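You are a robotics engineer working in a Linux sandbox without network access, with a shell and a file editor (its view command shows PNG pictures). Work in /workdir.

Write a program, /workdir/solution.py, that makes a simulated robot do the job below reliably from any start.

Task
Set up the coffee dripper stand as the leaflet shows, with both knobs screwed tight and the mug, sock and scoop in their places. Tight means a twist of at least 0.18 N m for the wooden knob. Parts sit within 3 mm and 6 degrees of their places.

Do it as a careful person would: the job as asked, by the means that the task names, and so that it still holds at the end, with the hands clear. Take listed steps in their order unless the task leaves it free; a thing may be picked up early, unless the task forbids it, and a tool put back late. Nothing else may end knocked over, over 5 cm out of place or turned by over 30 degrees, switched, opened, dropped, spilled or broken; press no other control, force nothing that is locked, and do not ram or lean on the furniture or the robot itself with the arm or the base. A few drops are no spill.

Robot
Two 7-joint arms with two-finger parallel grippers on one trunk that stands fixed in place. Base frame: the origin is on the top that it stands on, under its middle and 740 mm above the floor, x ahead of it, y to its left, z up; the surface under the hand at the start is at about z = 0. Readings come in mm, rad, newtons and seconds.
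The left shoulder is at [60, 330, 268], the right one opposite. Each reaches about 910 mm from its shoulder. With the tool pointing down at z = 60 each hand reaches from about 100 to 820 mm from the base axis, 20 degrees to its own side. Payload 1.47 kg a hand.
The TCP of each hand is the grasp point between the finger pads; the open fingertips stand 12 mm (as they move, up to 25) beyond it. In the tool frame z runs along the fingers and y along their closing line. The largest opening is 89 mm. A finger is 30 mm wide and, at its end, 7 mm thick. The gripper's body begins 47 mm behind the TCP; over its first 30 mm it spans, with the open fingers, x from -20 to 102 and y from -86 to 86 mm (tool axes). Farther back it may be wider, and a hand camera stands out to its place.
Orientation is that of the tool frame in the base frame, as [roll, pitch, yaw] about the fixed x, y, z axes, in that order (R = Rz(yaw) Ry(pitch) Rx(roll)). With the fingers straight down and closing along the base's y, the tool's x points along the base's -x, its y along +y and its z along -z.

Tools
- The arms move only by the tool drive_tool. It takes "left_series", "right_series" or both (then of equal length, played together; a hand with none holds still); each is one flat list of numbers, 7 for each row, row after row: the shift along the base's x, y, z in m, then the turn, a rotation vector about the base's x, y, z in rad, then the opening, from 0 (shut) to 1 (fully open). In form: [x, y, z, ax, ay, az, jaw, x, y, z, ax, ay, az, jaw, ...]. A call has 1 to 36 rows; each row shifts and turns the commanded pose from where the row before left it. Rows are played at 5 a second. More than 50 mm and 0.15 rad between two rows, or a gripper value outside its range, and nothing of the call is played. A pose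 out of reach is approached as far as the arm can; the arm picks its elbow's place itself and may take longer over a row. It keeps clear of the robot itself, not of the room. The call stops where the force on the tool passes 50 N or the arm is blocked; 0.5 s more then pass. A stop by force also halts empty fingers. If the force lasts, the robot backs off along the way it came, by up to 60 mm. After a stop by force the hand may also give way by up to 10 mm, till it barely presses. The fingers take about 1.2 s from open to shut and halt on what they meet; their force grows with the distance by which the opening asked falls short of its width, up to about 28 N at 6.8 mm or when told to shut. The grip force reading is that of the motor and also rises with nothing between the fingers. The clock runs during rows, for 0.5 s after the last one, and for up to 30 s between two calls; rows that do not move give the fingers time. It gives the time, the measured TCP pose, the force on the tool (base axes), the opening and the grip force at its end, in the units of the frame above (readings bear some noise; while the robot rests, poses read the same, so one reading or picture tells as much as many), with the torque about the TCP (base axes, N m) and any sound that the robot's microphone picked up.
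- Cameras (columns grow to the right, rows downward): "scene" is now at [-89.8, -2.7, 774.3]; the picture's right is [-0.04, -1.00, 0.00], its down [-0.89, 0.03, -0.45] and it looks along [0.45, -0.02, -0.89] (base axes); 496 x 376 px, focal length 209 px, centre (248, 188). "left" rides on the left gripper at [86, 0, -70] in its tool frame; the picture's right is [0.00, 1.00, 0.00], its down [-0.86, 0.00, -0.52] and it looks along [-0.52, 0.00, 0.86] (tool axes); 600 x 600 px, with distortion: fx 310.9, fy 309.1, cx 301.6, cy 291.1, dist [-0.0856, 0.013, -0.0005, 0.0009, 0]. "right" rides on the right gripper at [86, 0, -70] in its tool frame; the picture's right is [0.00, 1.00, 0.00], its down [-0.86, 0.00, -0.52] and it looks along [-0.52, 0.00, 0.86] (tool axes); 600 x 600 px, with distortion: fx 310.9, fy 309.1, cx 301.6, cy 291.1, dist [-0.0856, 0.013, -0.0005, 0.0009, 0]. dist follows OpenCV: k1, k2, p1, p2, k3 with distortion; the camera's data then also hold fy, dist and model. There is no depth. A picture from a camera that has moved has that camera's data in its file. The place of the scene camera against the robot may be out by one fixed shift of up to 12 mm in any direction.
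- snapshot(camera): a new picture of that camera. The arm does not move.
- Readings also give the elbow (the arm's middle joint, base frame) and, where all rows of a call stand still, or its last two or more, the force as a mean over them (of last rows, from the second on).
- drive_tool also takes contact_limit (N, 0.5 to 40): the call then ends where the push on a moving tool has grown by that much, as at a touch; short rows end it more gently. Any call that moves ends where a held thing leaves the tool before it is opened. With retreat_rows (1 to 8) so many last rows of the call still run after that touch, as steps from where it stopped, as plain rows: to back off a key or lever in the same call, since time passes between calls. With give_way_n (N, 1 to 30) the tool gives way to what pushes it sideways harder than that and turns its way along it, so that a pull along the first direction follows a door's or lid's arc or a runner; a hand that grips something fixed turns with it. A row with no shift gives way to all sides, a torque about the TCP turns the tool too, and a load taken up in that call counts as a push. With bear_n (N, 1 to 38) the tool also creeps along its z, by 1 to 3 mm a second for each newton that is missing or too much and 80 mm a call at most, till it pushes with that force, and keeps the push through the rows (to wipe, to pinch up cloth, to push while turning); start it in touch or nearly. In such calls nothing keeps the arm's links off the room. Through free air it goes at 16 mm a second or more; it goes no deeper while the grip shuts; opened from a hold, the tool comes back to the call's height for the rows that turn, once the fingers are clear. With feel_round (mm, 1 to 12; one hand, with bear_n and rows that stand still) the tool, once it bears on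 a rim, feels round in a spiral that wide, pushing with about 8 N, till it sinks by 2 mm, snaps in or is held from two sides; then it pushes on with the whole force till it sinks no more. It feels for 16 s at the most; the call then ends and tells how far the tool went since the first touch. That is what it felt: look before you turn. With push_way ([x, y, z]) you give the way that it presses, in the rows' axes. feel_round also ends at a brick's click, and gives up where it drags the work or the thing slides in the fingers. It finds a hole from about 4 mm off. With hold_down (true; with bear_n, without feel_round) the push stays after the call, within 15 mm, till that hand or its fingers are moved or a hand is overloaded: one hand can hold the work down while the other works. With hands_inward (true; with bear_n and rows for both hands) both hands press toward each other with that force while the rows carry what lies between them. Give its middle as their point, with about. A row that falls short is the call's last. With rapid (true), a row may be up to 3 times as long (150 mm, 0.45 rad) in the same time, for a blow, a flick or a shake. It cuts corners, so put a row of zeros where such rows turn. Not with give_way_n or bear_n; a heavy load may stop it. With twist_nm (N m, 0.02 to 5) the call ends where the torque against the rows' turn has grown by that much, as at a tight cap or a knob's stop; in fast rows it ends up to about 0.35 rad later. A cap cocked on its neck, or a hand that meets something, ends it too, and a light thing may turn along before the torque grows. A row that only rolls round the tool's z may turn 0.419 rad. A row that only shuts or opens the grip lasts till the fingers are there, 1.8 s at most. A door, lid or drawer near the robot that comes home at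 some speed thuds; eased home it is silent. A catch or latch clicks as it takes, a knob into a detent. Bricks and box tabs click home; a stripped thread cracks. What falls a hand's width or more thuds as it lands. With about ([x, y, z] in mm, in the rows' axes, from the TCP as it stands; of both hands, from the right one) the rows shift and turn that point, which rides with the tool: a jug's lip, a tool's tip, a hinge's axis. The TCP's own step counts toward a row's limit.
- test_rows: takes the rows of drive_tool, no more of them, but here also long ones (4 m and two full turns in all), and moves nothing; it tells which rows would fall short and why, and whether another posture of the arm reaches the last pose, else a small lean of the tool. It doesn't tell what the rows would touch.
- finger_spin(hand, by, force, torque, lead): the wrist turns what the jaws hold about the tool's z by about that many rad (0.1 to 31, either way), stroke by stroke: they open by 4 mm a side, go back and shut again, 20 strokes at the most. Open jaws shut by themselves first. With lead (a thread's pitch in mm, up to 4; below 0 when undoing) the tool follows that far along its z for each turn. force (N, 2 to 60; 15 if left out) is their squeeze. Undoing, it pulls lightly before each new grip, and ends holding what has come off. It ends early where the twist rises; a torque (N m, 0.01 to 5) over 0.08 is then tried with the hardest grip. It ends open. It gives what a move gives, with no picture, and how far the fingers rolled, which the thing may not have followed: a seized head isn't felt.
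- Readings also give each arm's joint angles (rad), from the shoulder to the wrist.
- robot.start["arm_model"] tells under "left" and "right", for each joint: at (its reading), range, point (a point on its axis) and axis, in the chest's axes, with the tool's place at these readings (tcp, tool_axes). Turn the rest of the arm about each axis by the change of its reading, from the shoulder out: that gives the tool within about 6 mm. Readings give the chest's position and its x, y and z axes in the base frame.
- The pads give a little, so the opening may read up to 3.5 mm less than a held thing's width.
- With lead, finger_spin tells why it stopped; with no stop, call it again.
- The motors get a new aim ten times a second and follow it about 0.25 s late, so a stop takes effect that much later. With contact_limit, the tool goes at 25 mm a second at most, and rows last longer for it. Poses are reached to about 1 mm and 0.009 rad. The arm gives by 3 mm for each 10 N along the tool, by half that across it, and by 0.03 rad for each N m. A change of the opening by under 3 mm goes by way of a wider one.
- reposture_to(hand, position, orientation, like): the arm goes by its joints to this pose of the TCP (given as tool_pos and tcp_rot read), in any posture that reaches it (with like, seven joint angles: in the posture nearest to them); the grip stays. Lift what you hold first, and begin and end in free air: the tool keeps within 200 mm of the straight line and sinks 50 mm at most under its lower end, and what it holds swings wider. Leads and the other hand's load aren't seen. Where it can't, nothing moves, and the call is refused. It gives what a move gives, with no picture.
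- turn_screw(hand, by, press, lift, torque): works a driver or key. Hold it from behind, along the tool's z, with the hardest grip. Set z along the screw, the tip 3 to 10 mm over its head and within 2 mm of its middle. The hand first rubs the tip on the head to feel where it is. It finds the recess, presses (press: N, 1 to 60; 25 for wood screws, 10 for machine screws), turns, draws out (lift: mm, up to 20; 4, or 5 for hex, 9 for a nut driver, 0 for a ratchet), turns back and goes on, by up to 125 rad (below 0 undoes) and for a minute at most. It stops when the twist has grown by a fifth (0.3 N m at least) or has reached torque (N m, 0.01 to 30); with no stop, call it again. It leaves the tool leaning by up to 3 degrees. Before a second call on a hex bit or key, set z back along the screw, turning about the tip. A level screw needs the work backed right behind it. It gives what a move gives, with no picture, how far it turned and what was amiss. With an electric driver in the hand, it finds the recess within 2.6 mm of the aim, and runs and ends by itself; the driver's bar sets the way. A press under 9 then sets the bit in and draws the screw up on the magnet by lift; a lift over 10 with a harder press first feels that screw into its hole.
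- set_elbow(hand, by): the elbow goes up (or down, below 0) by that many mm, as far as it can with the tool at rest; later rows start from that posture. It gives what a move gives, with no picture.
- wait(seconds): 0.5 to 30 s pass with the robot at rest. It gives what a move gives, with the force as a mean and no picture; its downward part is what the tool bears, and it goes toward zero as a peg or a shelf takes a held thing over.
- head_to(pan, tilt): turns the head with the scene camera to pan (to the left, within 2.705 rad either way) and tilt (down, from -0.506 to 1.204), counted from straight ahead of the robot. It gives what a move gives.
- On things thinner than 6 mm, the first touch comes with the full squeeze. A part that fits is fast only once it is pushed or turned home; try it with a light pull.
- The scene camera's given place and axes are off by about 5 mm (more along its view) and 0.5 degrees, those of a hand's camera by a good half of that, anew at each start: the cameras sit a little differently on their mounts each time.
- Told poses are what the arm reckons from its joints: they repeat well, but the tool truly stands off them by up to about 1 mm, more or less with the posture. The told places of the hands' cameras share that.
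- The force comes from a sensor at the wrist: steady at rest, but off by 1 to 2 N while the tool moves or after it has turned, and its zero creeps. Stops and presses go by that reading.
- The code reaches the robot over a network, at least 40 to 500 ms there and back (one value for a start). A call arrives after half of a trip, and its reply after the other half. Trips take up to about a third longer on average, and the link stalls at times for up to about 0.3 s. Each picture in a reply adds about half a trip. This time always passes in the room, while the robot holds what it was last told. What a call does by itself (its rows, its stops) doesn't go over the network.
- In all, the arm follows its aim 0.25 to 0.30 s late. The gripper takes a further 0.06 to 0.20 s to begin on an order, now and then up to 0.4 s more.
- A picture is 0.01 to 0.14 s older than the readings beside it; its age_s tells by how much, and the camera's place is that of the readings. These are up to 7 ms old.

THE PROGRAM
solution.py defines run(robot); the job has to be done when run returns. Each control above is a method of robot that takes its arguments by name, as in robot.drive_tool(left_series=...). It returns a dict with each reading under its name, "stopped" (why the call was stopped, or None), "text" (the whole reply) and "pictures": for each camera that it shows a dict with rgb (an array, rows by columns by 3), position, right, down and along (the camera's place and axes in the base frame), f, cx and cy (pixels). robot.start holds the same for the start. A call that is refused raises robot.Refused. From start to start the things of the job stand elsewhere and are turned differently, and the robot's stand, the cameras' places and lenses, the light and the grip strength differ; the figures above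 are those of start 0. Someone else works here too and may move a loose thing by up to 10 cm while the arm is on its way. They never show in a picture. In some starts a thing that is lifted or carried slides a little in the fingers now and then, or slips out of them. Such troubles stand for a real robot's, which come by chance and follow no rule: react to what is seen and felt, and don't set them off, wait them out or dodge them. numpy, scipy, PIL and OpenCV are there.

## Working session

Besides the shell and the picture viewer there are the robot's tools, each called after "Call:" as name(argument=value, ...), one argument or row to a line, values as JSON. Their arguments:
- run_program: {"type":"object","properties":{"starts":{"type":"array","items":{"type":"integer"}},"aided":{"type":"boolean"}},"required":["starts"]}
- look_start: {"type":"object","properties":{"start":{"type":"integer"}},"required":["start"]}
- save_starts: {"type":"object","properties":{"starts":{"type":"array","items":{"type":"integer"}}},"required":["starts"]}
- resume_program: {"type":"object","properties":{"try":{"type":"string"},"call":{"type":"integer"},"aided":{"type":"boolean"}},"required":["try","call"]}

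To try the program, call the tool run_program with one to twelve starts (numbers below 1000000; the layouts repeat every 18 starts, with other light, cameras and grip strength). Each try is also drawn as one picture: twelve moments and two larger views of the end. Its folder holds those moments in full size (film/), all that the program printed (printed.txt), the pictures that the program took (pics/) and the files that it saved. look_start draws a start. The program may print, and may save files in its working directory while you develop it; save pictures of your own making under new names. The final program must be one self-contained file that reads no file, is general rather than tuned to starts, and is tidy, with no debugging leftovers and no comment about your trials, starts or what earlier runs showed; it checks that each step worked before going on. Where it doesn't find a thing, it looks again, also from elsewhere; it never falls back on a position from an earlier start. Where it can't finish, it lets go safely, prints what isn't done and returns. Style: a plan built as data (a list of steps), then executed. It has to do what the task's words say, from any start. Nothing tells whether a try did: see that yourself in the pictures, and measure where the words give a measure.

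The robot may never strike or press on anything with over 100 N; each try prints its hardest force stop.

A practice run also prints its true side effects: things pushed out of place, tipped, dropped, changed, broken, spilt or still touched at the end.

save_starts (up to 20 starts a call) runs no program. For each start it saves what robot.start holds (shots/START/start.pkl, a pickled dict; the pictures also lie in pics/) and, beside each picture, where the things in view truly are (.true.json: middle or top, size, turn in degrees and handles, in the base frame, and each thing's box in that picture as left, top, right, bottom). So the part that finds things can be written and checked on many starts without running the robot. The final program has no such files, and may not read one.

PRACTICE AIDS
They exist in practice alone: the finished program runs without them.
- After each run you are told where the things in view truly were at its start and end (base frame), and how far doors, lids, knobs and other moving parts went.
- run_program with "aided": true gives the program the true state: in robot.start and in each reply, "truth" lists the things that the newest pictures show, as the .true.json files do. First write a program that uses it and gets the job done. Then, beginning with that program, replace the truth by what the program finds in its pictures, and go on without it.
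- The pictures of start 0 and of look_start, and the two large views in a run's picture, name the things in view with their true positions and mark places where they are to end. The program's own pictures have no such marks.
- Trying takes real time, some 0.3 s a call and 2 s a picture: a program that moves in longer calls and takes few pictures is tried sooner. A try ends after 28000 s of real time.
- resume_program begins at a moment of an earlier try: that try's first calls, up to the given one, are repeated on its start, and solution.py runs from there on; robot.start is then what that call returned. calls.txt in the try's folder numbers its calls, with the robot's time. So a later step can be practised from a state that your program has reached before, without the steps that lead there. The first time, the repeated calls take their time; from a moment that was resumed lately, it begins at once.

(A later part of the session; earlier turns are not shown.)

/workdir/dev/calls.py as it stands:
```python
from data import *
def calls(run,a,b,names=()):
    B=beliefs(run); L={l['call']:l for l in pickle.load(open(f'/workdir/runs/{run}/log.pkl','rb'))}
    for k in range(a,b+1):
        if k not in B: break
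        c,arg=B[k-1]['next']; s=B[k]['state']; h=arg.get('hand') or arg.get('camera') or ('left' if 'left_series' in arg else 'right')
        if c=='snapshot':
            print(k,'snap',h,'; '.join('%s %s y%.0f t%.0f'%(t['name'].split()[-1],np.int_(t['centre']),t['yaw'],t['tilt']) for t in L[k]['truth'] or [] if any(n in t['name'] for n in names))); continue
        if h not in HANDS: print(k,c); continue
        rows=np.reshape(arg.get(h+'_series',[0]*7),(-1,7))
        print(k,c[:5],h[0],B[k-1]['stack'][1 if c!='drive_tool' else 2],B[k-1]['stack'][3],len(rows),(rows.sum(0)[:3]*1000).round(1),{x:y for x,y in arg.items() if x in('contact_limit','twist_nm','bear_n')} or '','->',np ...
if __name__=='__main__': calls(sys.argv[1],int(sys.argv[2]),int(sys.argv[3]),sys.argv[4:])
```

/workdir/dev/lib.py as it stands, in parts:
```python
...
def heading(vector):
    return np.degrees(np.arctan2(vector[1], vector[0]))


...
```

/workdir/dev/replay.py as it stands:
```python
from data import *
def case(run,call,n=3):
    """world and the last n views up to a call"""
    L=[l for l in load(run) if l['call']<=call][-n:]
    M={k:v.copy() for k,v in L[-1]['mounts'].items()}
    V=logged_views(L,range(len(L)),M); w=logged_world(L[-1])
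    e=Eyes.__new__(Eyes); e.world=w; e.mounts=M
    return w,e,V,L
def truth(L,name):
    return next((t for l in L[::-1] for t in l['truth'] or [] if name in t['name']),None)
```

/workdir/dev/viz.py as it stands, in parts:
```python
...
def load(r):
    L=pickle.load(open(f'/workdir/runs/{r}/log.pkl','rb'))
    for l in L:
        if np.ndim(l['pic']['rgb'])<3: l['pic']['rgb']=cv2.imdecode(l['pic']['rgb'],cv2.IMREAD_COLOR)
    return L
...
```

Call:
run_program(
  starts=[145,146,147,166,149,150,151,152,153,154,155,158],
  aided=true,
)

```text
start 145: the program ran to its end; ended at 1369 s after 652 calls; force stops 0; side effects: none; picture: runs/024_start145/film.png
truly, at the start (base frame, mm): dripper base middle [221.0, 163.0, 11.0], turned -123.0 degrees; dripper post middle [291.0, -104.0, 10.0], turned 38.0 degrees; dripper post middle [128.0, -25.0, 10.0], turned 43.0 degrees; dripper top middle [520.0, 336.0, 7.0], turned -8.0 degrees; enamel mug middle [407.0, 27.0, 33.0], turned 112.0 degrees; cotton coffee sock middle [43.0, -150.0, 60.0], turned 64.0 degrees; coffee scoop middle [536.0, 105.0, 9.0], turned -71.0 degrees; wooden knob middle [255.0, 11.0, 13.0], turned -35.0 degrees; wooden knob middle [490.0, -5.0, 13.0], turned -128.0 degrees; leaflet middle [347.0, 572.0, 133.0], turned 40.0 degrees; scoop block middle [679.0, 283.0, 13.0], turned 45.0 degrees
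truly, at the end (base frame, mm): dripper base middle [241.0, 192.0, 11.0], turned -73.0 degrees; dripper post middle [266.0, 129.0, 118.0], turned 104.0 degrees; dripper post middle [226.0, 259.0, 118.0], turned 105.0 degrees; dripper top middle [246.0, 193.0, 214.0], turned -72.0 degrees; enamel mug middle [234.0, 196.0, 51.0], turned 168.0 degrees; cotton coffee sock middle [219.0, 184.0, 189.0], turned -73.0 degrees; coffee scoop middle [220.0, 115.0, 62.0], turned -72.0 degrees; wooden knob middle [226.0, 258.0, 233.0], turned -125.0 degrees; wooden knob middle [265.0, 129.0, 233.0], turned 152.0 degrees; leaflet middle [347.0, 572.0, 133.0], turned 40.0 degrees
truly, parts that move: inner terrace door slides from 0 (shut) to 2200 (open) mm: 1150 at the start, 1150 to 1150 on the way, 1150 at the end; middle terrace door slides from 0 (shut) to 1120 (open) mm: 0 at the start, 0 to 0 on the way, 0 at the end
left post into its socket: the left arm cannot get there with the post A
left post into its socket: the left arm cannot get there with the post A
left knob screwed tight: the knob A is not where it was
The dripper stand is set up.
cpu 444 pics 133
VERDICT mug [-1  0  0] t0 y-0; post A [0 1 0] t0; post B [0 1 0] t0; top [0 0 0] t0; knob A [0 0 0] t0; knob B [-1  1  0] t0; sock [ 1 -1  0] t0 y0; scoop [0 0 0] t0 y-54

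start 146: the program ran to its end; ended at 1130 s after 545 calls; force stops 0; side effects: none; picture: runs/024_start146/film.png
truly, at the start (base frame, mm): dripper base middle [260.0, 119.0, 11.0], turned -124.0 degrees; dripper post middle [223.0, -49.0, 10.0], turned 47.0 degrees; dripper post middle [201.0, -102.0, 10.0], turned 42.0 degrees; dripper top middle [522.0, 300.0, 7.0], turned 49.0 degrees; enamel mug middle [183.0, -286.0, 33.0], turned 125.0 degrees; cotton coffee sock middle [106.0, -116.0, 60.0], turned 44.0 degrees; coffee scoop middle [545.0, 7.0, 9.0], turned -126.0 degrees; wooden knob middle [435.0, -6.0, 13.0], turned -106.0 degrees; wooden knob middle [299.0, -55.0, 13.0], turned 36.0 degrees; scoop block middle [679.0, 283.0, 13.0], turned 45.0 degrees; leaflet middle [321.0, 494.0, 133.0], turned 39.0 degrees; clay beaker middle [85.0, -95.0, 46.0], turned 52.0 degrees
truly, at the end (base frame, mm): dripper base middle [297.0, 120.0, 11.0], turned -75.0 degrees; dripper post middle [284.0, 187.0, 118.0], turned 103.0 degrees; dripper post middle [320.0, 56.0, 118.0], turned 102.0 degrees; dripper top middle [303.0, 122.0, 214.0], turned 105.0 degrees; enamel mug middle [290.0, 125.0, 51.0], turned 164.0 degrees; cotton coffee sock middle [274.0, 115.0, 189.0], turned -74.0 degrees; coffee scoop middle [274.0, 44.0, 62.0], turned -73.0 degrees; wooden knob middle [284.0, 187.0, 233.0], turned -107.0 degrees; wooden knob middle [320.0, 56.0, 233.0], turned -55.0 degrees; inner terrace door middle [-378.0, 270.0, 625.0], slid to 1150.0 (shut 0.0, open 2200.0); middle terrace door middle [-418.0, 298.0, 626.0], slid to 0.0 (shut 0.0, open 1120.0)
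truly, parts that move: inner terrace door slides from 0 (shut) to 2200 (open) mm: 1150 at the start, 1150 to 1150 on the way, 1150 at the end; middle terrace door slides from 0 (shut) to 1120 (open) mm: 0 at the start, 0 to 0 on the way, 0 at the end
The dripper stand is set up.
cpu 295 pics 123
VERDICT mug [-1  1  0] t0 y-2; post A [0 0 0] t0; post B [1 0 0] t0; top [1 1 0] t0; knob A [0 0 0] t0; knob B [1 0 0] t0; sock [0 1 0] t0 y1; scoop [2 1 0] t0 y2

start 147: the program ran to its end; ended at 1431 s after 669 calls; force stops 0; side effects: none; picture: runs/024_start147/film.png
truly, at the start (base frame, mm): dripper base middle [431.0, 90.0, 11.0], turned 42.0 degrees; dripper post middle [338.0, -72.0, 10.0], turned 39.0 degrees; dripper post middle [186.0, -7.0, 10.0], turned 51.0 degrees; dripper top middle [528.0, 318.0, 7.0], turned 19.0 degrees; enamel mug middle [197.0, -315.0, 33.0], turned -94.0 degrees; cotton coffee sock middle [173.0, 175.0, 15.0], turned -157.0 degrees; coffee scoop middle [350.0, 222.0, 9.0], turned -64.0 degrees; wooden knob middle [765.0, 324.0, 13.0], turned -60.0 degrees; wooden knob middle [609.0, 217.0, 13.0], turned -122.0 degrees; leaflet middle [324.0, 508.0, 133.0], turned 60.0 degrees; scoop block middle [679.0, 283.0, 13.0], turned 45.0 degrees
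truly, at the end (base frame, mm): dripper base middle [431.0, 90.0, 11.0], turned 42.0 degrees; dripper post middle [478.0, 139.0, 118.0], turned -51.0 degrees; dripper post middle [377.0, 49.0, 118.0], turned 40.0 degrees; dripper top middle [428.0, 94.0, 214.0], turned -138.0 degrees; enamel mug middle [429.0, 82.0, 51.0], turned -78.0 degrees; cotton coffee sock middle [447.0, 72.0, 189.0], turned 42.0 degrees; coffee scoop middle [510.0, 103.0, 62.0], turned 42.0 degrees; wooden knob middle [478.0, 139.0, 233.0], turned 28.0 degrees; wooden knob middle [377.0, 49.0, 233.0], turned -112.0 degrees; clay beaker middle [64.0, -106.0, 46.0], turned 45.0 degrees; leaflet middle [324.0, 508.0, 133.0], turned 60.0 degrees
left post into its socket: the post A has shifted in the fingers
left knob screwed tight: the knob A is not where it was
scoop into its hole: the scoop did not go in
The dripper stand is set up.
cpu 289 pics 149
VERDICT mug [-1 -1  0] t0 y-1; post A [0 1 0] t0; post B [0 0 0] t0; top [0 0 0] t0; knob A [0 1 0] t0; knob B [0 0 0] t0; sock [0 0 0] t0 y0; scoop [-1  0  0] t0 y0

start 166: the program ran to its end; ended at 1922 s after 938 calls; force stops 0; side effects: none; picture: runs/024_start166/film.png
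truly, at the start (base frame, mm): dripper base middle [347.0, 152.0, 11.0], turned -126.0 degrees; dripper post middle [285.0, -27.0, 10.0], turned 33.0 degrees; dripper post middle [254.0, -128.0, 10.0], turned 59.0 degrees; dripper top middle [479.0, 350.0, 7.0], turned -53.0 degrees; enamel mug middle [436.0, -53.0, 33.0], turned -51.0 degrees; cotton coffee sock middle [97.0, -175.0, 53.0], turned -35.0 degrees; coffee scoop middle [608.0, 186.0, 9.0], turned 25.0 degrees; wooden knob middle [577.0, 111.0, 13.0], turned -82.0 degrees; wooden knob middle [603.0, 48.0, 13.0], turned -119.0 degrees; clay beaker middle [86.0, -104.0, 46.0], turned 60.0 degrees
truly, at the end (base frame, mm): dripper base middle [347.0, 151.0, 11.0], turned -127.0 degrees; dripper post middle [311.0, 93.0, 118.0], turned 51.0 degrees; dripper post middle [392.0, 202.0, 118.0], turned 141.0 degrees; dripper top middle [351.0, 147.0, 214.0], turned -126.0 degrees; enamel mug middle [346.0, 158.0, 51.0], turned 114.0 degrees; cotton coffee sock middle [328.0, 165.0, 189.0], turned -128.0 degrees; coffee scoop middle [272.0, 122.0, 62.0], turned -127.0 degrees; wooden knob middle [392.0, 202.0, 233.0], turned 147.0 degrees; wooden knob middle [311.0, 94.0, 233.0], turned 112.0 degrees; leaflet middle [373.0, 555.0, 133.0], turned 41.0 degrees
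truly, parts that move: inner terrace door slides from 0 (shut) to 2200 (open) mm: 1150 at the start, 1150 to 1150 on the way, 1150 at the end; middle terrace door slides from 0 (shut) to 1120 (open) mm: 0 at the start, 0 to 0 on the way, 0 at the end
right post into its socket: the post B is not where it was
right post into its socket: the post B did not go in
right post into its socket: the post B did not go in
right post into its socket: the post B did not go in
right post into its socket: the post B slipped out of the fingers
   !! 523 reposture_to stopped (left hand): the held thing left the tool; the commanded pose is now the measured one
The dripper stand is set up.
cpu 330 pics 130
VERDICT mug [0 0 0] t0 y0; post A [0 0 0] t0; post B [ 1 -1  0] t0; top [ 0 -1  0] t0; knob A [0 0 0] t0; knob B [1 0 0] t0; sock [0 0 0] t0 y-1; scoop [ 1 -1  0] t0 y0

start 149: the program ran to its end; ended at 1167 s after 580 calls; force stops 0; side effects: none; picture: runs/024_start149/film.png
truly, at the start (base frame, mm): dripper base middle [189.0, 184.0, 11.0], turned 144.0 degrees; dripper post middle [161.0, -39.0, 10.0], turned 57.0 degrees; dripper post middle [140.0, -119.0, 10.0], turned 45.0 degrees; dripper top middle [464.0, 101.0, 7.0], turned 57.0 degrees; enamel mug middle [267.0, 8.0, 33.0], turned -65.0 degrees; cotton coffee sock middle [-13.0, -171.0, 60.0], turned -2.0 degrees; coffee scoop middle [725.0, 314.0, 9.0], turned -7.0 degrees; wooden knob middle [546.0, 345.0, 13.0], turned 98.0 degrees; wooden knob middle [604.0, 180.0, 13.0], turned 81.0 degrees; leaflet middle [373.0, 477.0, 133.0], turned 27.0 degrees; scoop block middle [608.0, 283.0, 13.0], turned 45.0 degrees
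truly, at the end (base frame, mm): dripper base middle [168.0, 155.0, 11.0], turned 66.0 degrees; dripper post middle [135.0, 95.0, 118.0], turned 154.0 degrees; dripper post middle [191.0, 219.0, 118.0], turned 63.0 degrees; dripper top middle [163.0, 158.0, 214.0], turned -113.0 degrees; enamel mug middle [170.0, 149.0, 51.0], turned -51.0 degrees; cotton coffee sock middle [189.0, 146.0, 189.0], turned 66.0 degrees; coffee scoop middle [234.0, 200.0, 62.0], turned 67.0 degrees; wooden knob middle [135.0, 95.0, 233.0], turned 158.0 degrees; wooden knob middle [191.0, 219.0, 233.0], turned -177.0 degrees; leaflet middle [373.0, 477.0, 133.0], turned 27.0 degrees; scoop block middle [608.0, 283.0, 13.0], turned 45.0 degrees
left post into its socket: the post A slipped out of the fingers
right knob screwed tight: the knob B did not go in
The dripper stand is set up.
cpu 307 pics 134
VERDICT mug [0 1 0] t0 y2; post A [-1  0  0] t0; post B [0 0 0] t0; top [0 1 0] t0; knob A [-1  0  0] t0; knob B [0 0 0] t0; sock [-1  1  0] t0 y0; scoop [-2  1  0] t0 y1

start 150: the program ran to its end; ended at 1458 s after 734 calls; force stops 0; side effects: none; picture: runs/024_start150/film.png
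truly, at the start (base frame, mm): dripper base middle [334.0, 93.0, 11.0], turned 41.0 degrees; dripper post middle [288.0, -93.0, 10.0], turned 36.0 degrees; dripper post middle [203.0, -112.0, 10.0], turned 47.0 degrees; dripper top middle [600.0, 346.0, 7.0], turned -139.0 degrees; enamel mug middle [200.0, -222.0, 33.0], turned -142.0 degrees; cotton coffee sock middle [71.0, 97.0, 15.0], turned -123.0 degrees; coffee scoop middle [752.0, 321.0, 9.0], turned -132.0 degrees; wooden knob middle [281.0, 210.0, 13.0], turned -2.0 degrees; wooden knob middle [537.0, 72.0, 13.0], turned -14.0 degrees; leaflet middle [330.0, 557.0, 133.0], turned 36.0 degrees; scoop block middle [679.0, 283.0, 13.0], turned 45.0 degrees
truly, at the end (base frame, mm): dripper base middle [333.0, 92.0, 11.0], turned 39.0 degrees; dripper post middle [277.0, 53.0, 118.0], turned -53.0 degrees; dripper post middle [382.0, 138.0, 118.0], turned 126.0 degrees; dripper top middle [329.0, 96.0, 214.0], turned 39.0 degrees; enamel mug middle [332.0, 85.0, 51.0], turned -79.0 degrees; cotton coffee sock middle [348.0, 73.0, 189.0], turned 39.0 degrees; coffee scoop middle [413.0, 100.0, 62.0], turned 37.0 degrees; wooden knob middle [277.0, 53.0, 233.0], turned 22.0 degrees; wooden knob middle [382.0, 138.0, 234.0], turned 19.0 degrees; leaflet middle [330.0, 557.0, 133.0], turned 36.0 degrees
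truly, parts that move: inner terrace door slides from 0 (shut) to 2200 (open) mm: 1150 at the start, 1150 to 1150 on the way, 1150 at the end; middle terrace door slides from 0 (shut) to 1120 (open) mm: 0 at the start, 0 to 0 on the way, 0 at the end
right post into its socket: the post B did not go in
left post into its socket: the post A has shifted in the fingers
left post into its socket: the post A has shifted in the fingers
left post into its socket: the post A has shifted in the fingers
left post into its socket: the post A has shifted in the fingers
sock into the top: the left arm cannot get there with the sock
sock into the top: the right arm cannot get there with the sock
sock into the top: the left arm cannot get there with the sock
The dripper stand is set up.
cpu 297 pics 134
VERDICT mug [0 0 0] t0 y1; post A [0 0 0] t0; post B [-1 -1  0] t0; top [-1  0  0] t0; knob A [0 0 0] t0; knob B [-1 -1  0] t0; sock [0 0 0] t0 y0; scoop [-1 -1  0] t0 y-2

start 151: the program ran to its end; ended at 1270 s after 595 calls; force stops 0; side effects: none; picture: runs/024_start151/film.png
truly, at the start (base frame, mm): dripper base middle [216.0, 179.0, 11.0], turned 150.0 degrees; dripper post middle [225.0, -48.0, 10.0], turned 47.0 degrees; dripper post middle [189.0, -91.0, 10.0], turned 48.0 degrees; dripper top middle [473.0, 236.0, 7.0], turned -46.0 degrees; enamel mug middle [418.0, 26.0, 33.0], turned -89.0 degrees; cotton coffee sock middle [122.0, -154.0, 60.0], turned 41.0 degrees; coffee scoop middle [576.0, 296.0, 9.0], turned 65.0 degrees; wooden knob middle [406.0, 163.0, 13.0], turned -165.0 degrees; wooden knob middle [622.0, 198.0, 13.0], turned -31.0 degrees; leaflet middle [391.0, 498.0, 133.0], turned 56.0 degrees; scoop block middle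 [679.0, 283.0, 13.0], turned 45.0 degrees
truly, at the end (base frame, mm): dripper base middle [214.0, 179.0, 11.0], turned 26.0 degrees; dripper post middle [151.0, 154.0, 118.0], turned 24.0 degrees; dripper post middle [272.0, 214.0, 118.0], turned 24.0 degrees; dripper top middle [211.0, 185.0, 214.0], turned -154.0 degrees; enamel mug middle [212.0, 172.0, 51.0], turned -91.0 degrees; cotton coffee sock middle [224.0, 159.0, 189.0], turned 26.0 degrees; coffee scoop middle [294.0, 170.0, 62.0], turned 24.0 degrees; wooden knob middle [151.0, 154.0, 233.0], turned -124.0 degrees; wooden knob middle [272.0, 213.0, 234.0], turned -69.0 degrees; leaflet middle [391.0, 498.0, 133.0], turned 56.0 degrees
truly, parts that move: inner terrace door slides from 0 (shut) to 2200 (open) mm: 1150 at the start, 1150 to 1150 on the way, 1150 at the end; middle terrace door slides from 0 (shut) to 1120 (open) mm: 0 at the start, 0 to 0 on the way, 0 at the end
scoop into its hole: the scoop did not go in
The dripper stand is set up.
cpu 325 pics 123
VERDICT mug [1 0 0] t0 y2; post A [0 0 0] t0; post B [-1  1  0] t0; top [-1  2  0] t0; knob A [0 0 0] t0; knob B [-1  0  0] t0; sock [-1  2  0] t0 y0; scoop [0 1 0] t0 y-2

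start 152: the program ran to its end; ended at 1238 s after 576 calls; force stops 0; side effects: none; picture: runs/024_start152/film.png
truly, at the start (base frame, mm): dripper base middle [268.0, 51.0, 11.0], turned 117.0 degrees; dripper post middle [205.0, -87.0, 10.0], turned 54.0 degrees; dripper post middle [139.0, -118.0, 10.0], turned 49.0 degrees; dripper top middle [410.0, 343.0, 7.0], turned 137.0 degrees; enamel mug middle [108.0, -205.0, 33.0], turned 159.0 degrees; cotton coffee sock middle [-37.0, -139.0, 60.0], turned 73.0 degrees; coffee scoop middle [520.0, 403.0, 9.0], turned 13.0 degrees; wooden knob middle [502.0, 195.0, 13.0], turned 53.0 degrees; wooden knob middle [440.0, 167.0, 13.0], turned -81.0 degrees; scoop block middle [608.0, 283.0, 13.0], turned 45.0 degrees; leaflet middle [292.0, 571.0, 133.0], turned 43.0 degrees
truly, at the end (base frame, mm): dripper base middle [265.0, 59.0, 11.0], turned 119.0 degrees; dripper post middle [294.0, -2.0, 118.0], turned 117.0 degrees; dripper post middle [228.0, 116.0, 118.0], turned 116.0 degrees; dripper top middle [261.0, 57.0, 214.0], turned 119.0 degrees; enamel mug middle [273.0, 57.0, 51.0], turned 0.0 degrees; cotton coffee sock middle [287.0, 69.0, 189.0], turned 119.0 degrees; coffee scoop middle [270.0, 139.0, 62.0], turned 118.0 degrees; wooden knob middle [229.0, 115.0, 234.0], turned 169.0 degrees; wooden knob middle [294.0, -2.0, 233.0], turned 23.0 degrees; leaflet middle [292.0, 571.0, 133.0], turned 43.0 degrees
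The dripper stand is set up.
cpu 268 pics 127
VERDICT mug [1 0 0] t0 y0; post A [0 1 0] t0; post B [0 0 0] t0; top [0 0 0] t0; knob A [0 1 0] t0; knob B [ 1 -1  0] t0; sock [ 1 -2  0] t0 y0; scoop [-1 -1  0] t0 y-1

start 153: the program ran to its end; ended at 1264 s after 628 calls; force stops 0; side effects: none; picture: runs/024_start153/film.png
truly, at the start (base frame, mm): dripper base middle [376.0, 59.0, 11.0], turned -160.0 degrees; dripper post middle [199.0, 8.0, 10.0], turned 44.0 degrees; dripper post middle [151.0, -41.0, 10.0], turned 38.0 degrees; dripper top middle [459.0, 276.0, 7.0], turned 147.0 degrees; enamel mug middle [335.0, -204.0, 33.0], turned 51.0 degrees; cotton coffee sock middle [80.0, -129.0, 60.0], turned -1.0 degrees; coffee scoop middle [746.0, 316.0, 8.0], turned -3.0 degrees; wooden knob middle [574.0, 396.0, 13.0], turned 25.0 degrees; wooden knob middle [551.0, 43.0, 13.0], turned 53.0 degrees; scoop block middle [698.0, 251.0, 13.0], turned 40.0 degrees; leaflet middle [354.0, 568.0, 133.0], turned 34.0 degrees; clay beaker middle [80.0, -100.0, 46.0], turned 7.0 degrees
truly, at the end (base frame, mm): dripper base middle [357.0, 111.0, 11.0], turned -162.0 degrees; dripper post middle [423.0, 127.0, 118.0], turned 16.0 degrees; dripper post middle [294.0, 85.0, 118.0], turned 15.0 degrees; dripper top middle [358.0, 105.0, 214.0], turned 19.0 degrees; enamel mug middle [361.0, 117.0, 51.0], turned 78.0 degrees; cotton coffee sock middle [349.0, 134.0, 189.0], turned -162.0 degrees; coffee scoop middle [279.0, 130.0, 62.0], turned -164.0 degrees; wooden knob middle [423.0, 127.0, 233.0], turned -152.0 degrees; wooden knob middle [294.0, 85.0, 233.0], turned -121.0 degrees; leaflet middle [354.0, 568.0, 133.0], turned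 34.0 degrees
mug into the recess: the base has moved
   !! 538 drive_tool heard: thud
   !! 538 drive_tool stopped in row 2 (left hand): the held thing left the tool; the commanded pose is now the measured one
scoop into its hole: the left hand was stopped: stopped in row 2 (left hand): the held thing left the tool; the commanded pose is now the measured one
scoop into its hole: the scoop has shifted in the fingers
The dripper stand is set up.
cpu 280 pics 127
VERDICT mug [0 0 0] t0 y-1; post A [0 0 0] t0; post B [0 0 0] t0; top [-1 -1  0] t0; knob A [0 0 0] t0; knob B [0 0 0] t0; sock [-1  0  0] t0 y0; scoop [ 0 -2  0] t0 y-2

start 154: the program ran to its end; ended at 1224 s after 595 calls; force stops 0; side effects: none; picture: runs/024_start154/film.png
truly, at the start (base frame, mm): dripper base middle [384.0, -11.0, 11.0], turned -14.0 degrees; dripper post middle [196.0, -19.0, 10.0], turned 49.0 degrees; dripper post middle [212.0, -143.0, 10.0], turned 44.0 degrees; dripper top middle [514.0, 297.0, 7.0], turned -136.0 degrees; enamel mug middle [217.0, -238.0, 33.0], turned -56.0 degrees; cotton coffee sock middle [-40.0, -162.0, 15.0], turned -132.0 degrees; coffee scoop middle [587.0, 166.0, 9.0], turned 91.0 degrees; wooden knob middle [520.0, 59.0, 13.0], turned 106.0 degrees; wooden knob middle [796.0, 253.0, 13.0], turned -40.0 degrees; leaflet middle [418.0, 528.0, 133.0], turned 45.0 degrees; scoop block middle [679.0, 283.0, 13.0], turned 45.0 degrees; clay beaker middle [64.0, -106.0, 46.0], turned 45.0 degrees
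truly, at the end (base frame, mm): dripper base middle [383.0, -12.0, 11.0], turned -14.0 degrees; dripper post middle [319.0, 9.0, 118.0], turned -16.0 degrees; dripper post middle [450.0, -24.0, 118.0], turned 163.0 degrees; dripper top middle [386.0, -8.0, 214.0], turned -14.0 degrees; enamel mug middle [378.0, -16.0, 51.0], turned -132.0 degrees; cotton coffee sock middle [379.0, -36.0, 189.0], turned -14.0 degrees; coffee scoop middle [438.0, -71.0, 62.0], turned -15.0 degrees; wooden knob middle [450.0, -24.0, 233.0], turned 75.0 degrees; wooden knob middle [319.0, 9.0, 233.0], turned 172.0 degrees; leaflet middle [418.0, 528.0, 133.0], turned 45.0 degrees
mug into the recess: the mug has shifted in the fingers
sock into the top: the sock has shifted in the fingers
scoop into its hole: the scoop has shifted in the fingers
scoop into its hole: the right arm cannot get there with the scoop
The dripper stand is set up.
cpu 369 pics 131
VERDICT mug [ 1 -1  0] t0 y1; post A [1 0 0] t0; post B [0 0 0] t0; top [ 2 -1  0] t0; knob A [1 0 0] t0; knob B [0 0 0] t0; sock [ 2 -1  0] t0 y0; scoop [0 0 0] t0 y-1

start 155: the program ran to its end; ended at 1588 s after 776 calls; force stops 0; side effects: none; picture: runs/024_start155/film.png
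truly, at the start (base frame, mm): dripper base middle [462.0, 27.0, 11.0], turned 56.0 degrees; dripper post middle [336.0, -92.0, 10.0], turned 46.0 degrees; dripper post middle [252.0, -141.0, 10.0], turned 45.0 degrees; dripper top middle [477.0, 299.0, 7.0], turned 37.0 degrees; enamel mug middle [208.0, -233.0, 33.0], turned 10.0 degrees; cotton coffee sock middle [266.0, 125.0, 15.0], turned -138.0 degrees; coffee scoop middle [568.0, 213.0, 9.0], turned 106.0 degrees; wooden knob middle [709.0, 144.0, 13.0], turned 50.0 degrees; wooden knob middle [634.0, 123.0, 13.0], turned -21.0 degrees; scoop block middle [679.0, 283.0, 13.0], turned 45.0 degrees; leaflet middle [366.0, 549.0, 133.0], turned 56.0 degrees; clay beaker middle [64.0, -106.0, 46.0], turned 45.0 degrees
truly, at the end (base frame, mm): dripper base middle [463.0, 29.0, 11.0], turned 59.0 degrees; dripper post middle [493.0, 89.0, 118.0], turned 146.0 degrees; dripper post middle [423.0, -27.0, 118.0], turned -33.0 degrees; dripper top middle [458.0, 31.0, 214.0], turned -122.0 degrees; enamel mug middle [465.0, 22.0, 51.0], turned -59.0 degrees; cotton coffee sock middle [483.0, 17.0, 189.0], turned 59.0 degrees; coffee scoop middle [535.0, 65.0, 62.0], turned 59.0 degrees; wooden knob middle [493.0, 88.0, 234.0], turned 147.0 degrees; wooden knob middle [423.0, -26.0, 233.0], turned 21.0 degrees; leaflet middle [366.0, 549.0, 133.0], turned 56.0 degrees
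truly, parts that move: inner terrace door slides from 0 (shut) to 2200 (open) mm: 1150 at the start, 1150 to 1150 on the way, 1150 at the end; middle terrace door slides from 0 (shut) to 1120 (open) mm: 0 at the start, 0 to 0 on the way, 0 at the end
scoop into its hole: the scoop did not go in
scoop into its hole: the scoop did not go in
scoop into its hole: the scoop cannot be moved that way
The dripper stand is set up.
cpu 319 pics 145
VERDICT mug [1 0 0] t0 y1; post A [-1  0  0] t0; post B [-1 -1  0] t0; top [-1 -1  0] t0; knob A [-1  1  0] t0; knob B [-1 -2  0] t0; sock [-1  0  0] t0 y0; scoop [-1  0  0] t0 y0

start 158: the program ran to its end; ended at 1417 s after 840 calls; force stops 0; side effects: none; picture: runs/024_start158/film.png
truly, at the start (base frame, mm): dripper base middle [186.0, 206.0, 11.0], turned 119.0 degrees; dripper post middle [292.0, 62.0, 10.0], turned 132.0 degrees; dripper post middle [287.0, -32.0, 10.0], turned 141.0 degrees; dripper top middle [-112.0, 349.0, 7.0], turned -32.0 degrees; enamel mug middle [527.0, -57.0, 33.0], turned 155.0 degrees; cotton coffee sock middle [246.0, -205.0, 60.0], turned 124.0 degrees; coffee scoop middle [3.0, 526.0, 9.0], turned -100.0 degrees; wooden knob middle [-74.0, 208.0, 13.0], turned -40.0 degrees; wooden knob middle [-5.0, 209.0, 13.0], turned 52.0 degrees; clay beaker middle [222.0, -221.0, 46.0], turned 132.0 degrees
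truly, at the end (base frame, mm): dripper base middle [223.0, 207.0, 11.0], turned 95.0 degrees; dripper post middle [212.0, 274.0, 118.0], turned 95.0 degrees; dripper post middle [224.0, 138.0, 118.0], turned 95.0 degrees; dripper top middle [419.0, -48.0, 7.0], turned 180.0 degrees; enamel mug middle [230.0, 202.0, 51.0], turned -24.0 degrees; cotton coffee sock middle [246.0, -205.0, 60.0], turned 124.0 degrees; coffee scoop middle [3.0, 526.0, 9.0], turned -100.0 degrees; wooden knob middle [-74.0, 208.0, 13.0], turned -40.0 degrees; wooden knob middle [-5.0, 209.0, 13.0], turned 52.0 degrees; clay beaker middle [222.0, -221.0, 46.0], turned 132.0 degrees
right post into its socket: the post B is not where it was
top over the studs: the top cannot be made out in the hand
top over the studs: the top cannot be made out in the hand
top over the studs: the top cannot be made out in the hand
top over the studs: the top cannot be made out in the hand
top over the studs: the top cannot be made out in the hand
top over the studs: the top cannot be made out in the hand
top over the studs: the top cannot be made out in the hand
top over the studs: the top is not where it was
top over the studs: the top did not go in
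top over the studs: the top has shifted in the fingers
top over the studs: the top did not go in
top over the studs: the top did not go in
top over the studs: the top did not go in
top over the studs: the top did not go in
Giving up: top over the studs: out of attempts
Not done: top over the studs; left knob screwed tight; right knob screwed tight; sock into the top; scoop into its hole
cpu 318 pics 100
VERDICT mug [2 0 0] t0 y-0; post A [ 0 -1  0] t0; post B [0 0 0] t0; top [ 7 -3 46] t2; knob A [-229   70 -220] t0; knob B [-217  -65 -220] t0; sock [  -1 -414 -129] t0 y29; scoop [-258  247  -52] t86 y165
```

```bash
cd /workdir; sed -n '/== top over/,$p' runs/024_start158/trace.txt | cut -c1-150 | awk '{ if ($3=="touch") printf "%s ", $NF; else print }' | head -130
```

```text
 179  321 == top over the studs
 184  335    loose top 1 0.88/326 belief [-114.9  348.2    7. ] 148/0 true [-112.0, 349.0, 7.0] -32/0
 184  335   leg top ('left', True, np.float64(7.0)) cpu 0
 195  362    still top True [2.2 0.1] belief [-113.   349.2    7. ] 148/0 true [-112.0, 349.0, 7.0] -32/0
 198  365    still top True [0.2 0. ] belief [-113.1  349.4    7. ] 148/0 true [-112.0, 349.0, 7.0] -32/0
 199  367    grip left 18.9 20.6
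 213  390    on stand top 3 0.19/723 [   2.7   44.9    0.3 -177.8] belief [212.9 204.7 259.1] -84/0 true [212.0, 197.0, 252.0] 107/22
 213  390    on stand top 3 0.19/723 [   2.7   44.9    0.3 -177.8] belief [212.9 204.7 259.1] -84/0 true [212.0, 197.0, 252.0] 107/22
 213  390    on stand top 3 0.19/723 [   2.7   44.9    0.3 -177.8] belief [212.9 204.7 259.1] -84/0 true [212.0, 197.0, 252.0] 107/22
 213  390   TROUBLE the top cannot be made out in the hand
 213  390 == top over the studs
 213  390   leg top ('left', True, np.float64(5.3)) cpu 0
 224  416    on stand top 3 0.18/725 [ 7.9 45.3  0.3  1.6] belief [215.3 204.2 259.5] 93/0 true [216.0, 212.0, 252.0] -76/22
 224  416    on stand top 3 0.18/725 [ 7.9 45.3  0.3  1.6] belief [215.3 204.2 259.5] 93/0 true [216.0, 212.0, 252.0] -76/22
 224  416    on stand top 3 0.18/725 [ 7.9 45.3  0.3  1.6] belief [215.3 204.2 259.5] 93/0 true [216.0, 212.0, 252.0] -76/22
 224  416   TROUBLE the top cannot be made out in the hand
 224  416 == top over the studs
 224  416   leg top ('left', True, np.float64(6.1)) cpu 0
 235  446    on stand top 3 0.20/741 [   0.8   45.     0.2 -178.6] belief [222.5 206.5 259.2] -88/0 true [221.0, 198.0, 254.0] 106/23
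 235  446    on stand top 3 0.20/741 [   0.8   45.     0.2 -178.6] belief [222.5 206.5 259.2] -88/0 true [221.0, 198.0, 254.0] 106/23
 235  446    on stand top 3 0.20/741 [   0.8   45.     0.2 -178.6] belief [222.5 206.5 259.2] -88/0 true [221.0, 198.0, 254.0] 106/23
 235  446   TROUBLE the top cannot be made out in the hand
 235  446 == top over the studs
 235  446   leg top ('left', True, np.float64(7.0)) cpu 0
 245  471    on stand top 3 0.15/728 [ 8.7 44.7  0.2  5.2] belief [221.7 205.8 259. ] 90/0 true [223.0, 214.0, 254.0] -77/23
 245  471    on stand top 3 0.15/728 [ 8.7 44.7  0.2  5.2] belief [221.7 205.8 259. ] 90/0 true [223.0, 214.0, 254.0] -77/23
 245  471    on stand top 3 0.15/728 [ 8.7 44.7  0.2  5.2] belief [221.7 205.8 259. ] 90/0 true [223.0, 214.0, 254.0] -77/23
 245  471   TROUBLE the top cannot be made out in the hand
 245  471 == top over the studs
 245  471   leg top ('left', True, np.float64(9.1)) cpu 0
 255  506    on stand top 3 0.27/739 [  2.7  45.    0.2 178.3] belief [230.2 205.6 259.2] -95/0 true [228.0, 197.0, 255.0] 100/23
 255  506    on stand top 3 0.27/739 [  2.7  45.    0.2 178.3] belief [230.2 205.6 259.2] -95/0 true [228.0, 197.0, 255.0] 100/23
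 255  506    on stand top 3 0.27/739 [  2.7  45.    0.2 178.3] belief [230.2 205.6 259.2] -95/0 true [228.0, 197.0, 255.0] 100/23
 255  506   TROUBLE the top cannot be made out in the hand
 255  506 == top over the studs
 255  506   leg top ('left', True, np.float64(9.8)) cpu 0
 267  537    on stand top 3 0.16/730 [ 7.5 44.2  0.5  2.3] belief [230.8 206.9 258.4] 86/0 true [233.0, 216.0, 254.0] -79/24
 267  537    on stand top 3 0.16/730 [ 7.5 44.2  0.5  2.3] belief [230.8 206.9 258.4] 86/0 true [233.0, 216.0, 254.0] -79/24
 267  537    on stand top 3 0.16/730 [ 7.5 44.2  0.5  2.3] belief [230.8 206.9 258.4] 86/0 true [233.0, 216.0, 254.0] -79/24
 267  537   TROUBLE the top cannot be made out in the hand
 267  537 == top over the studs
 267  537   leg top ('left', True, np.float64(9.1)) cpu 0
 277  571    on stand top 3 0.25/745 [   6.5   44.6    0.1 -179.3] belief [238.1 205.4 258.9] -96/0 true [235.0, 197.0, 255.0] 99/24
 277  571    on stand top 3 0.25/745 [   6.5   44.6    0.1 -179.3] belief [238.1 205.4 258.9] -96/0 true [235.0, 197.0, 255.0] 99/24
 277  571    on stand top 3 0.25/745 [   6.5   44.6    0.1 -179.3] belief [238.1 205.4 258.9] -96/0 true [235.0, 197.0, 255.0] 99/24
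 277  571   TROUBLE the top cannot be made out in the hand
 277  571 == top over the studs
 277  571   leg top ('left', False, np.float64(7.7)) cpu 0
 285  600 == top over the studs
 287  602    loose top 1 0.50/364 belief [422.5 -43.8   7.7] 90/1 true [422.0, -44.0, 7.0] -76/0
 287  602   leg top ('right', True, np.float64(3.8)) cpu 0
 292  613    still top False [0. 0.] belief [422.5 -43.8   7.7] 90/1 true [422.0, -44.0, 7.0] -76/0
 292  613   TROUBLE the top is not where it was
 292  613 == top over the studs
 294  616    loose top 1 0.56/352 belief [423.  -42.4   7.7] 101/1 true [422.0, -44.0, 7.0] -76/0
 294  616   leg top ('right', True, np.float64(3.6)) cpu 0
 296  617    still top True [0.2 2.2] belief [422.9 -42.6   7.7] 103/1 true [422.0, -44.0, 7.0] -76/0
 300  622    still top True [0.7 0.4] belief [422.3 -42.3   7.7] 104/1 true [422.0, -44.0, 7.0] -76/0
 301  624    grip right 18.5 20.6
 311  639    on stand top 3 0.75/626 [  1.9  44.9   0.7 178.6] belief [233.4 210.9 259.2] -98/1 true [235.0, 211.0, 258.0] 82/0
 311  639    on stand top 3 0.76/627 [  2.1  44.9   0.7 178.5] belief [233.4 210.9 259.2] -98/1 true [235.0, 211.0, 258.0] 82/0
18.5] 16.4] ] 14.8] 14.2] 13.3] ] 10.8] 10.6] 9.1] 8.8] 7.6] 8.2] 9.5] 8.7] 9.8] 10.1] 8.9] 7.1]  395  775    lower False [ 2.3  0.1 26.6]
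 396  776   TROUBLE the top did not go in
 396  776 == top over the studs
 396  776   leg top ('right', True, np.float64(3.3)) cpu 0
 405  793    on stand top 3 0.35/537 [ 6.3 45.   0.1 -2.9] belief [231.3 211.1 259.3] 84/0 true [230.0, 211.0, 261.0] -96/10
 405  793    on stand top 3 0.66/533 [ 8.9 46.5 10.5 -3.7] belief [230.1 211.4 260.7] 83/11 true [230.0, 211.0, 261.0] -96/10
 405  793    on stand top 3 0.67/531 [ 9.2 46.5 10.6 -3.8] belief [230.1 211.5 260.7] 83/11 true [230.0, 211.0, 261.0] -96/10
 405  793   TROUBLE the top has shifted in the fingers
 405  793 == top over the studs
 405  793   leg top ('right', True, np.float64(3.4)) cpu 0
 414  825    on stand top 3 0.77/648 [   1.    45.6    1.8 -179.3] belief [226.2 203.1 259.8] -93/2 true [228.0, 204.0, 259.0] 88/2
 414  825    on stand top 3 0.77/648 [   1.    45.5    1.8 -179.3] belief [226.  203.  259.7] -93/2 true [228.0, 204.0, 259.0] 88/2
22.5] 22.9] 22.5] 22.4] 22.2] 22.5] 22.1] 22.5] 22.4] 17.3] ] 6.2] 21.9] 20.1] 24.1] 23.9] 23.7] 19.3] 24.4]  506  943    lower False [ 1.9  0.2 26. ]
 507  944   TROUBLE the top did not go in
 507  944 == top over the studs
 507  944   leg top ('right', True, np.float64(3.4)) cpu 0
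 511  951    on stand top 1 0.59/167 [ 3.1 44.4  1.4 -0.7] belief [225.6 202.9 258.6] 87/1 true [224.0, 201.0, 259.0] -92/2
 511  951    on stand top 1 0.59/173 [ 3.5 44.4  1.1 -0.8] belief [225.6 202.9 258.6] 86/1 true [224.0, 201.0, 259.0] -92/2
 511  951    on stand top 1 0.59/173 [ 3.7 44.4  1.1 -0.6] belief [225.7 203.  258.6] 86/1 true [224.0, 201.0, 259.0] -92/2
23.5] 22.9] ] 22.9] 22.1] 22.3] 22.6] 22.1] 22.6] 22.5] 22.7] 22.4] ] 22.2] 22.5] 22.4] ] 22.7] 22.2]  606 1085    lower False [ 1.8 -0.9 25.5]
 607 1087   TROUBLE the top did not go in
 607 1087 == top over the studs
 607 1087   leg top ('right', True, np.float64(6.4)) cpu 0
 614 1100    on stand top 3 0.74/623 [   3.    44.     0.6 -178.9] belief [229.5 203.7 258.3] -92/1 true [231.0, 205.0, 258.0] 88/1
 614 1100    on stand top 3 0.74/626 [   3.2   43.9    0.6 -178.8] belief [229.5 203.7 258.2] -92/1 true [231.0, 205.0, 258.0] 88/1
21.6] 20.9] 20.3] 20.1] 19.1] 18.7] 23.6] 23.7] 18.5] 23.7] 18.9] 23.2] 22.9] 22.8] 22.5] 19.4] 18.4] 23.5] 22.3]  720 1232    lower False [ 1.9 -0.  26.1]
 721 1233   TROUBLE the top did not go in
 721 1233 == top over the studs
 721 1233   leg top ('right', True, np.float64(6.3)) cpu 0
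 727 1246    on stand top 2 0.59/375 [ 3.2 45.6  1.6 -0.1] belief [226.9 205.8 259.9] 87/2 true [225.0, 204.0, 260.0] -93/2
 727 1246    on stand top 2 0.54/365 [ 3.9 45.   2.   0.1] belief [226.  205.6 259.2] 87/2 true [225.0, 204.0, 260.0] -93/2
 727 1246    on stand top 2 0.54/364 [ 4.  44.9  2.   0.1] belief [225.9 205.6 259.2] 87/2 true [225.0, 204.0, 260.0] -93/2
20.3] 20.7] 20.9] 19.5] 19.3] 20.4] 20.7] ] 20.2] 20.9] 20.7] 20.2] 19.8] 20.7] 19.7] 20.9] 20.2] 18.5] 18.8]  830 1396    lower False [ 2.1 -0.3 26.2]
 831 1397   TROUBLE the top did not go in
 840 1417 VERDICT mug [2 0 0] t0 y-0; post A [ 0 -1  0] t0; post B [0 0 0] t0; top [ 7 -3 46] t2; knob A [-229   70 -220] t0; knob B [-217  -65 -220] 
```

```bash
cd /workdir/dev; export OMP_NUM_THREADS=1 OPENBLAS_NUM_THREADS=1; python3 calls.py 024_start158 196 214 top base | cut -c1-200; cat > t.py <<'E'
from replay import *
L=load('024_start158')
for l in L:
    if l['call']>170:
        b=l['things']['base'][0]; t=truth([l],'base')
        ps=[x for x in l['truth'] or [] if 'post' in x['name']]
        print(l['call'],l['cam'],b[:2,3].round(1),round(heading(b[:3,0]),1),t and (t['centre'],t['yaw']),[(p['centre'][:2],p['tilt']) for p in ps])
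E
python3 t.py | awk 'NR%2==0' | cut -c1-170
```

```text
196 drive l new fingers_round 1 [  5.1  -1.  -15. ]  -> [-143.4  326.2   68.5] o 36.3 F [ 1.7 -0.4  2.7] 
197 drive l new fingers_round 3 [  8.6  -5.5 -38.7] {'contact_limit': 4.0} -> [-134.2  321.4   29.6] o 36.3 F [ 0.1  0.  -0.1] 
198 snap left base [220 207  11] y94 t0; top [-112  349    7] y-32 t0
199 drive l grip new 2 [0. 0. 0.]  -> [-134.3  321.1   29.7] o 18.9 F [ 0.1 -0.2 -0.1] 
200 drive l new pick 3 [ 0.  0. 25.]  -> [-134.2  320.8   53.7] o 18.9 F [ 0.8 -0.5 -3. ] 
201 drive l new pick 8 [-0.1  0.3 76. ]  -> [-134.3  320.5  130.6] o 16.8 F [-0.1 -0.2 -0.8] 
202 repos l <genexpr> travel 1 [0 0 0]  -> [-155.9  294.1  348.2] o 16.8 F [-1.1 -0.3 -3.4] 
203 repos l <genexpr> travel 1 [0 0 0]  -> [ 56.8 121.  315.6] o 16.8 F [-0.4 -1.1 -4.8] 
204 repos l <genexpr> travel 1 [0 0 0]  -> [249.  205.8 282.4] o 15.5 F [-0.8 -1.4 -5.5] 
205 snap left base [220 207  11] y94 t0; top [213 197 252] y106 t22
206 repos r <genexpr> travel 1 [0 0 0]  -> [270.8 -49.8 385.3] o 81.9 F [-0.3  0.3 -2.2] 
207 repos r <genexpr> travel 1 [0 0 0]  -> [167.3  44.9 426.7] o 81.9 F [-0.2  0.1 -2.6] 
208 repos r <genexpr> travel 1 [0 0 0]  -> [156.8  85.6 377.6] o 81.9 F [-0.3  0.2 -3.7] 
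209 repos r <genexpr> travel 1 [0 0 0]  -> [150.7 121.2 360.9] o 81.9 F [-0.5  0.2 -5.5] 
210 repos r <genexpr> travel 1 [0 0 0]  -> [141.9 149.7 354.2] o 81.9 F [-0.9  0.4 -6.6] 
211 snap right base [220 207  11] y94 t0; top [212 197 252] y107 t22
212 repos r <genexpr> travel 1 [0 0 0]  -> [142.5 149.3 354.9] o 81.9 F [-0.7  0.8 -6.6] 
213 snap right base [220 207  11] y94 t0; top [212 197 252] y107 t22
214 repos r <genexpr> travel 1 [0 0 0]  -> [105.3 -71.  459. ] o 81.9 F [-0.6  0.6 -4.5] 
175 right [218.1 206. ] 93.7 ([220.0, 207.0, 11.0], 94.0) [([210.0, 275.0], 0), ([220.0, 139.0], 0)]
179 right [217.9 205.3] 93.9 ([220.0, 207.0, 11.0], 94.0) [([210.0, 275.0], 0), ([220.0, 139.0], 0)]
195 left [216.1 205.4] 93.9 ([220.0, 207.0, 11.0], 94.0) [([210.0, 275.0], 0), ([220.0, 139.0], 0)]
205 left [216.1 205.4] 93.9 ([220.0, 207.0, 11.0], 94.0) [([211.0, 275.0], 1), ([220.0, 139.0], 0)]
213 right [216.1 205.4] 93.9 ([220.0, 207.0, 11.0], 94.0) [([211.0, 275.0], 1), ([220.0, 139.0], 0)]
221 right [218.9 205.1] 93.9 ([221.0, 207.0, 14.0], 94.0) [([217.0, 275.0], 3), ([239.0, 143.0], 10)]
228 left [220.8 206.5] 93.8 ([221.0, 207.0, 11.0], 94.0) [([216.0, 276.0], 3), ([221.0, 139.0], 0)]
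235 right [220.8 206.5] 93.8 ([221.0, 207.0, 11.0], 94.0) [([216.0, 276.0], 3), ([221.0, 139.0], 0)]
242 right [220.7 205.2] 94.4 ([222.0, 207.0, 16.0], 95.0) [([227.0, 276.0], 8), ([244.0, 142.0], 12)]
249 left [222.5 206.2] 94.3 ([222.0, 206.0, 14.0], 95.0) [([224.0, 276.0], 7), ([231.0, 138.0], 4)]
255 right [222.5 206.2] 94.3 ([223.0, 207.0, 14.0], 95.0) [([224.0, 276.0], 7), ([229.0, 139.0], 3)]
264 right [222.4 205.2] 94.6 ([224.0, 207.0, 18.0], 94.0) [([232.0, 276.0], 10), ([248.0, 143.0], 13)]
271 left [224.6 206.6] 94.2 ([223.0, 207.0, 11.0], 95.0) [([212.0, 277.0], 2), ([223.0, 138.0], 1)]
277 right [224.6 206.6] 94.2 ([223.0, 207.0, 11.0], 95.0) [([212.0, 277.0], 2), ([224.0, 139.0], 0)]
292 right [223.3 204.6] 94.6 ([223.0, 207.0, 11.0], 95.0) [([212.0, 274.0], 0), ([224.0, 139.0], 0)]
296 right [223.3 204.6] 94.6 ([223.0, 207.0, 11.0], 95.0) [([212.0, 274.0], 0), ([224.0, 139.0], 0)]
307 right [223.3 204.6] 94.6 ([223.0, 207.0, 11.0], 95.0) [([212.0, 274.0], 0), ([224.0, 139.0], 0)]
311 left [223.3 204.6] 94.6 ([223.0, 207.0, 11.0], 95.0) [([212.0, 274.0], 0), ([224.0, 139.0], 0)]
402 left [222.5 206.1] 94.8 ([223.0, 207.0, 11.0], 95.0) [([212.0, 274.0], 0), ([224.0, 138.0], 0)]
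409 right [223.1 205.8] 94.7 ([223.0, 207.0, 11.0], 95.0) [([212.0, 274.0], 0), ([224.0, 138.0], 0)]
414 left [223.1 205.8] 94.7 ([223.0, 207.0, 11.0], 95.0) [([212.0, 274.0], 0), ([224.0, 138.0], 0)]
610 right [224.7 207.7] 94.7 ([223.0, 207.0, 11.0], 95.0) [([212.0, 274.0], 0), ([224.0, 138.0], 0)]
614 left [224.7 207.7] 94.7 ([223.0, 207.0, 11.0], 95.0) [([212.0, 274.0], 0), ([224.0, 138.0], 0)]
727 left [221.8 206.7] 94.8 ([223.0, 207.0, 11.0], 95.0) [([212.0, 274.0], 0), ([224.0, 138.0], 0)]
```

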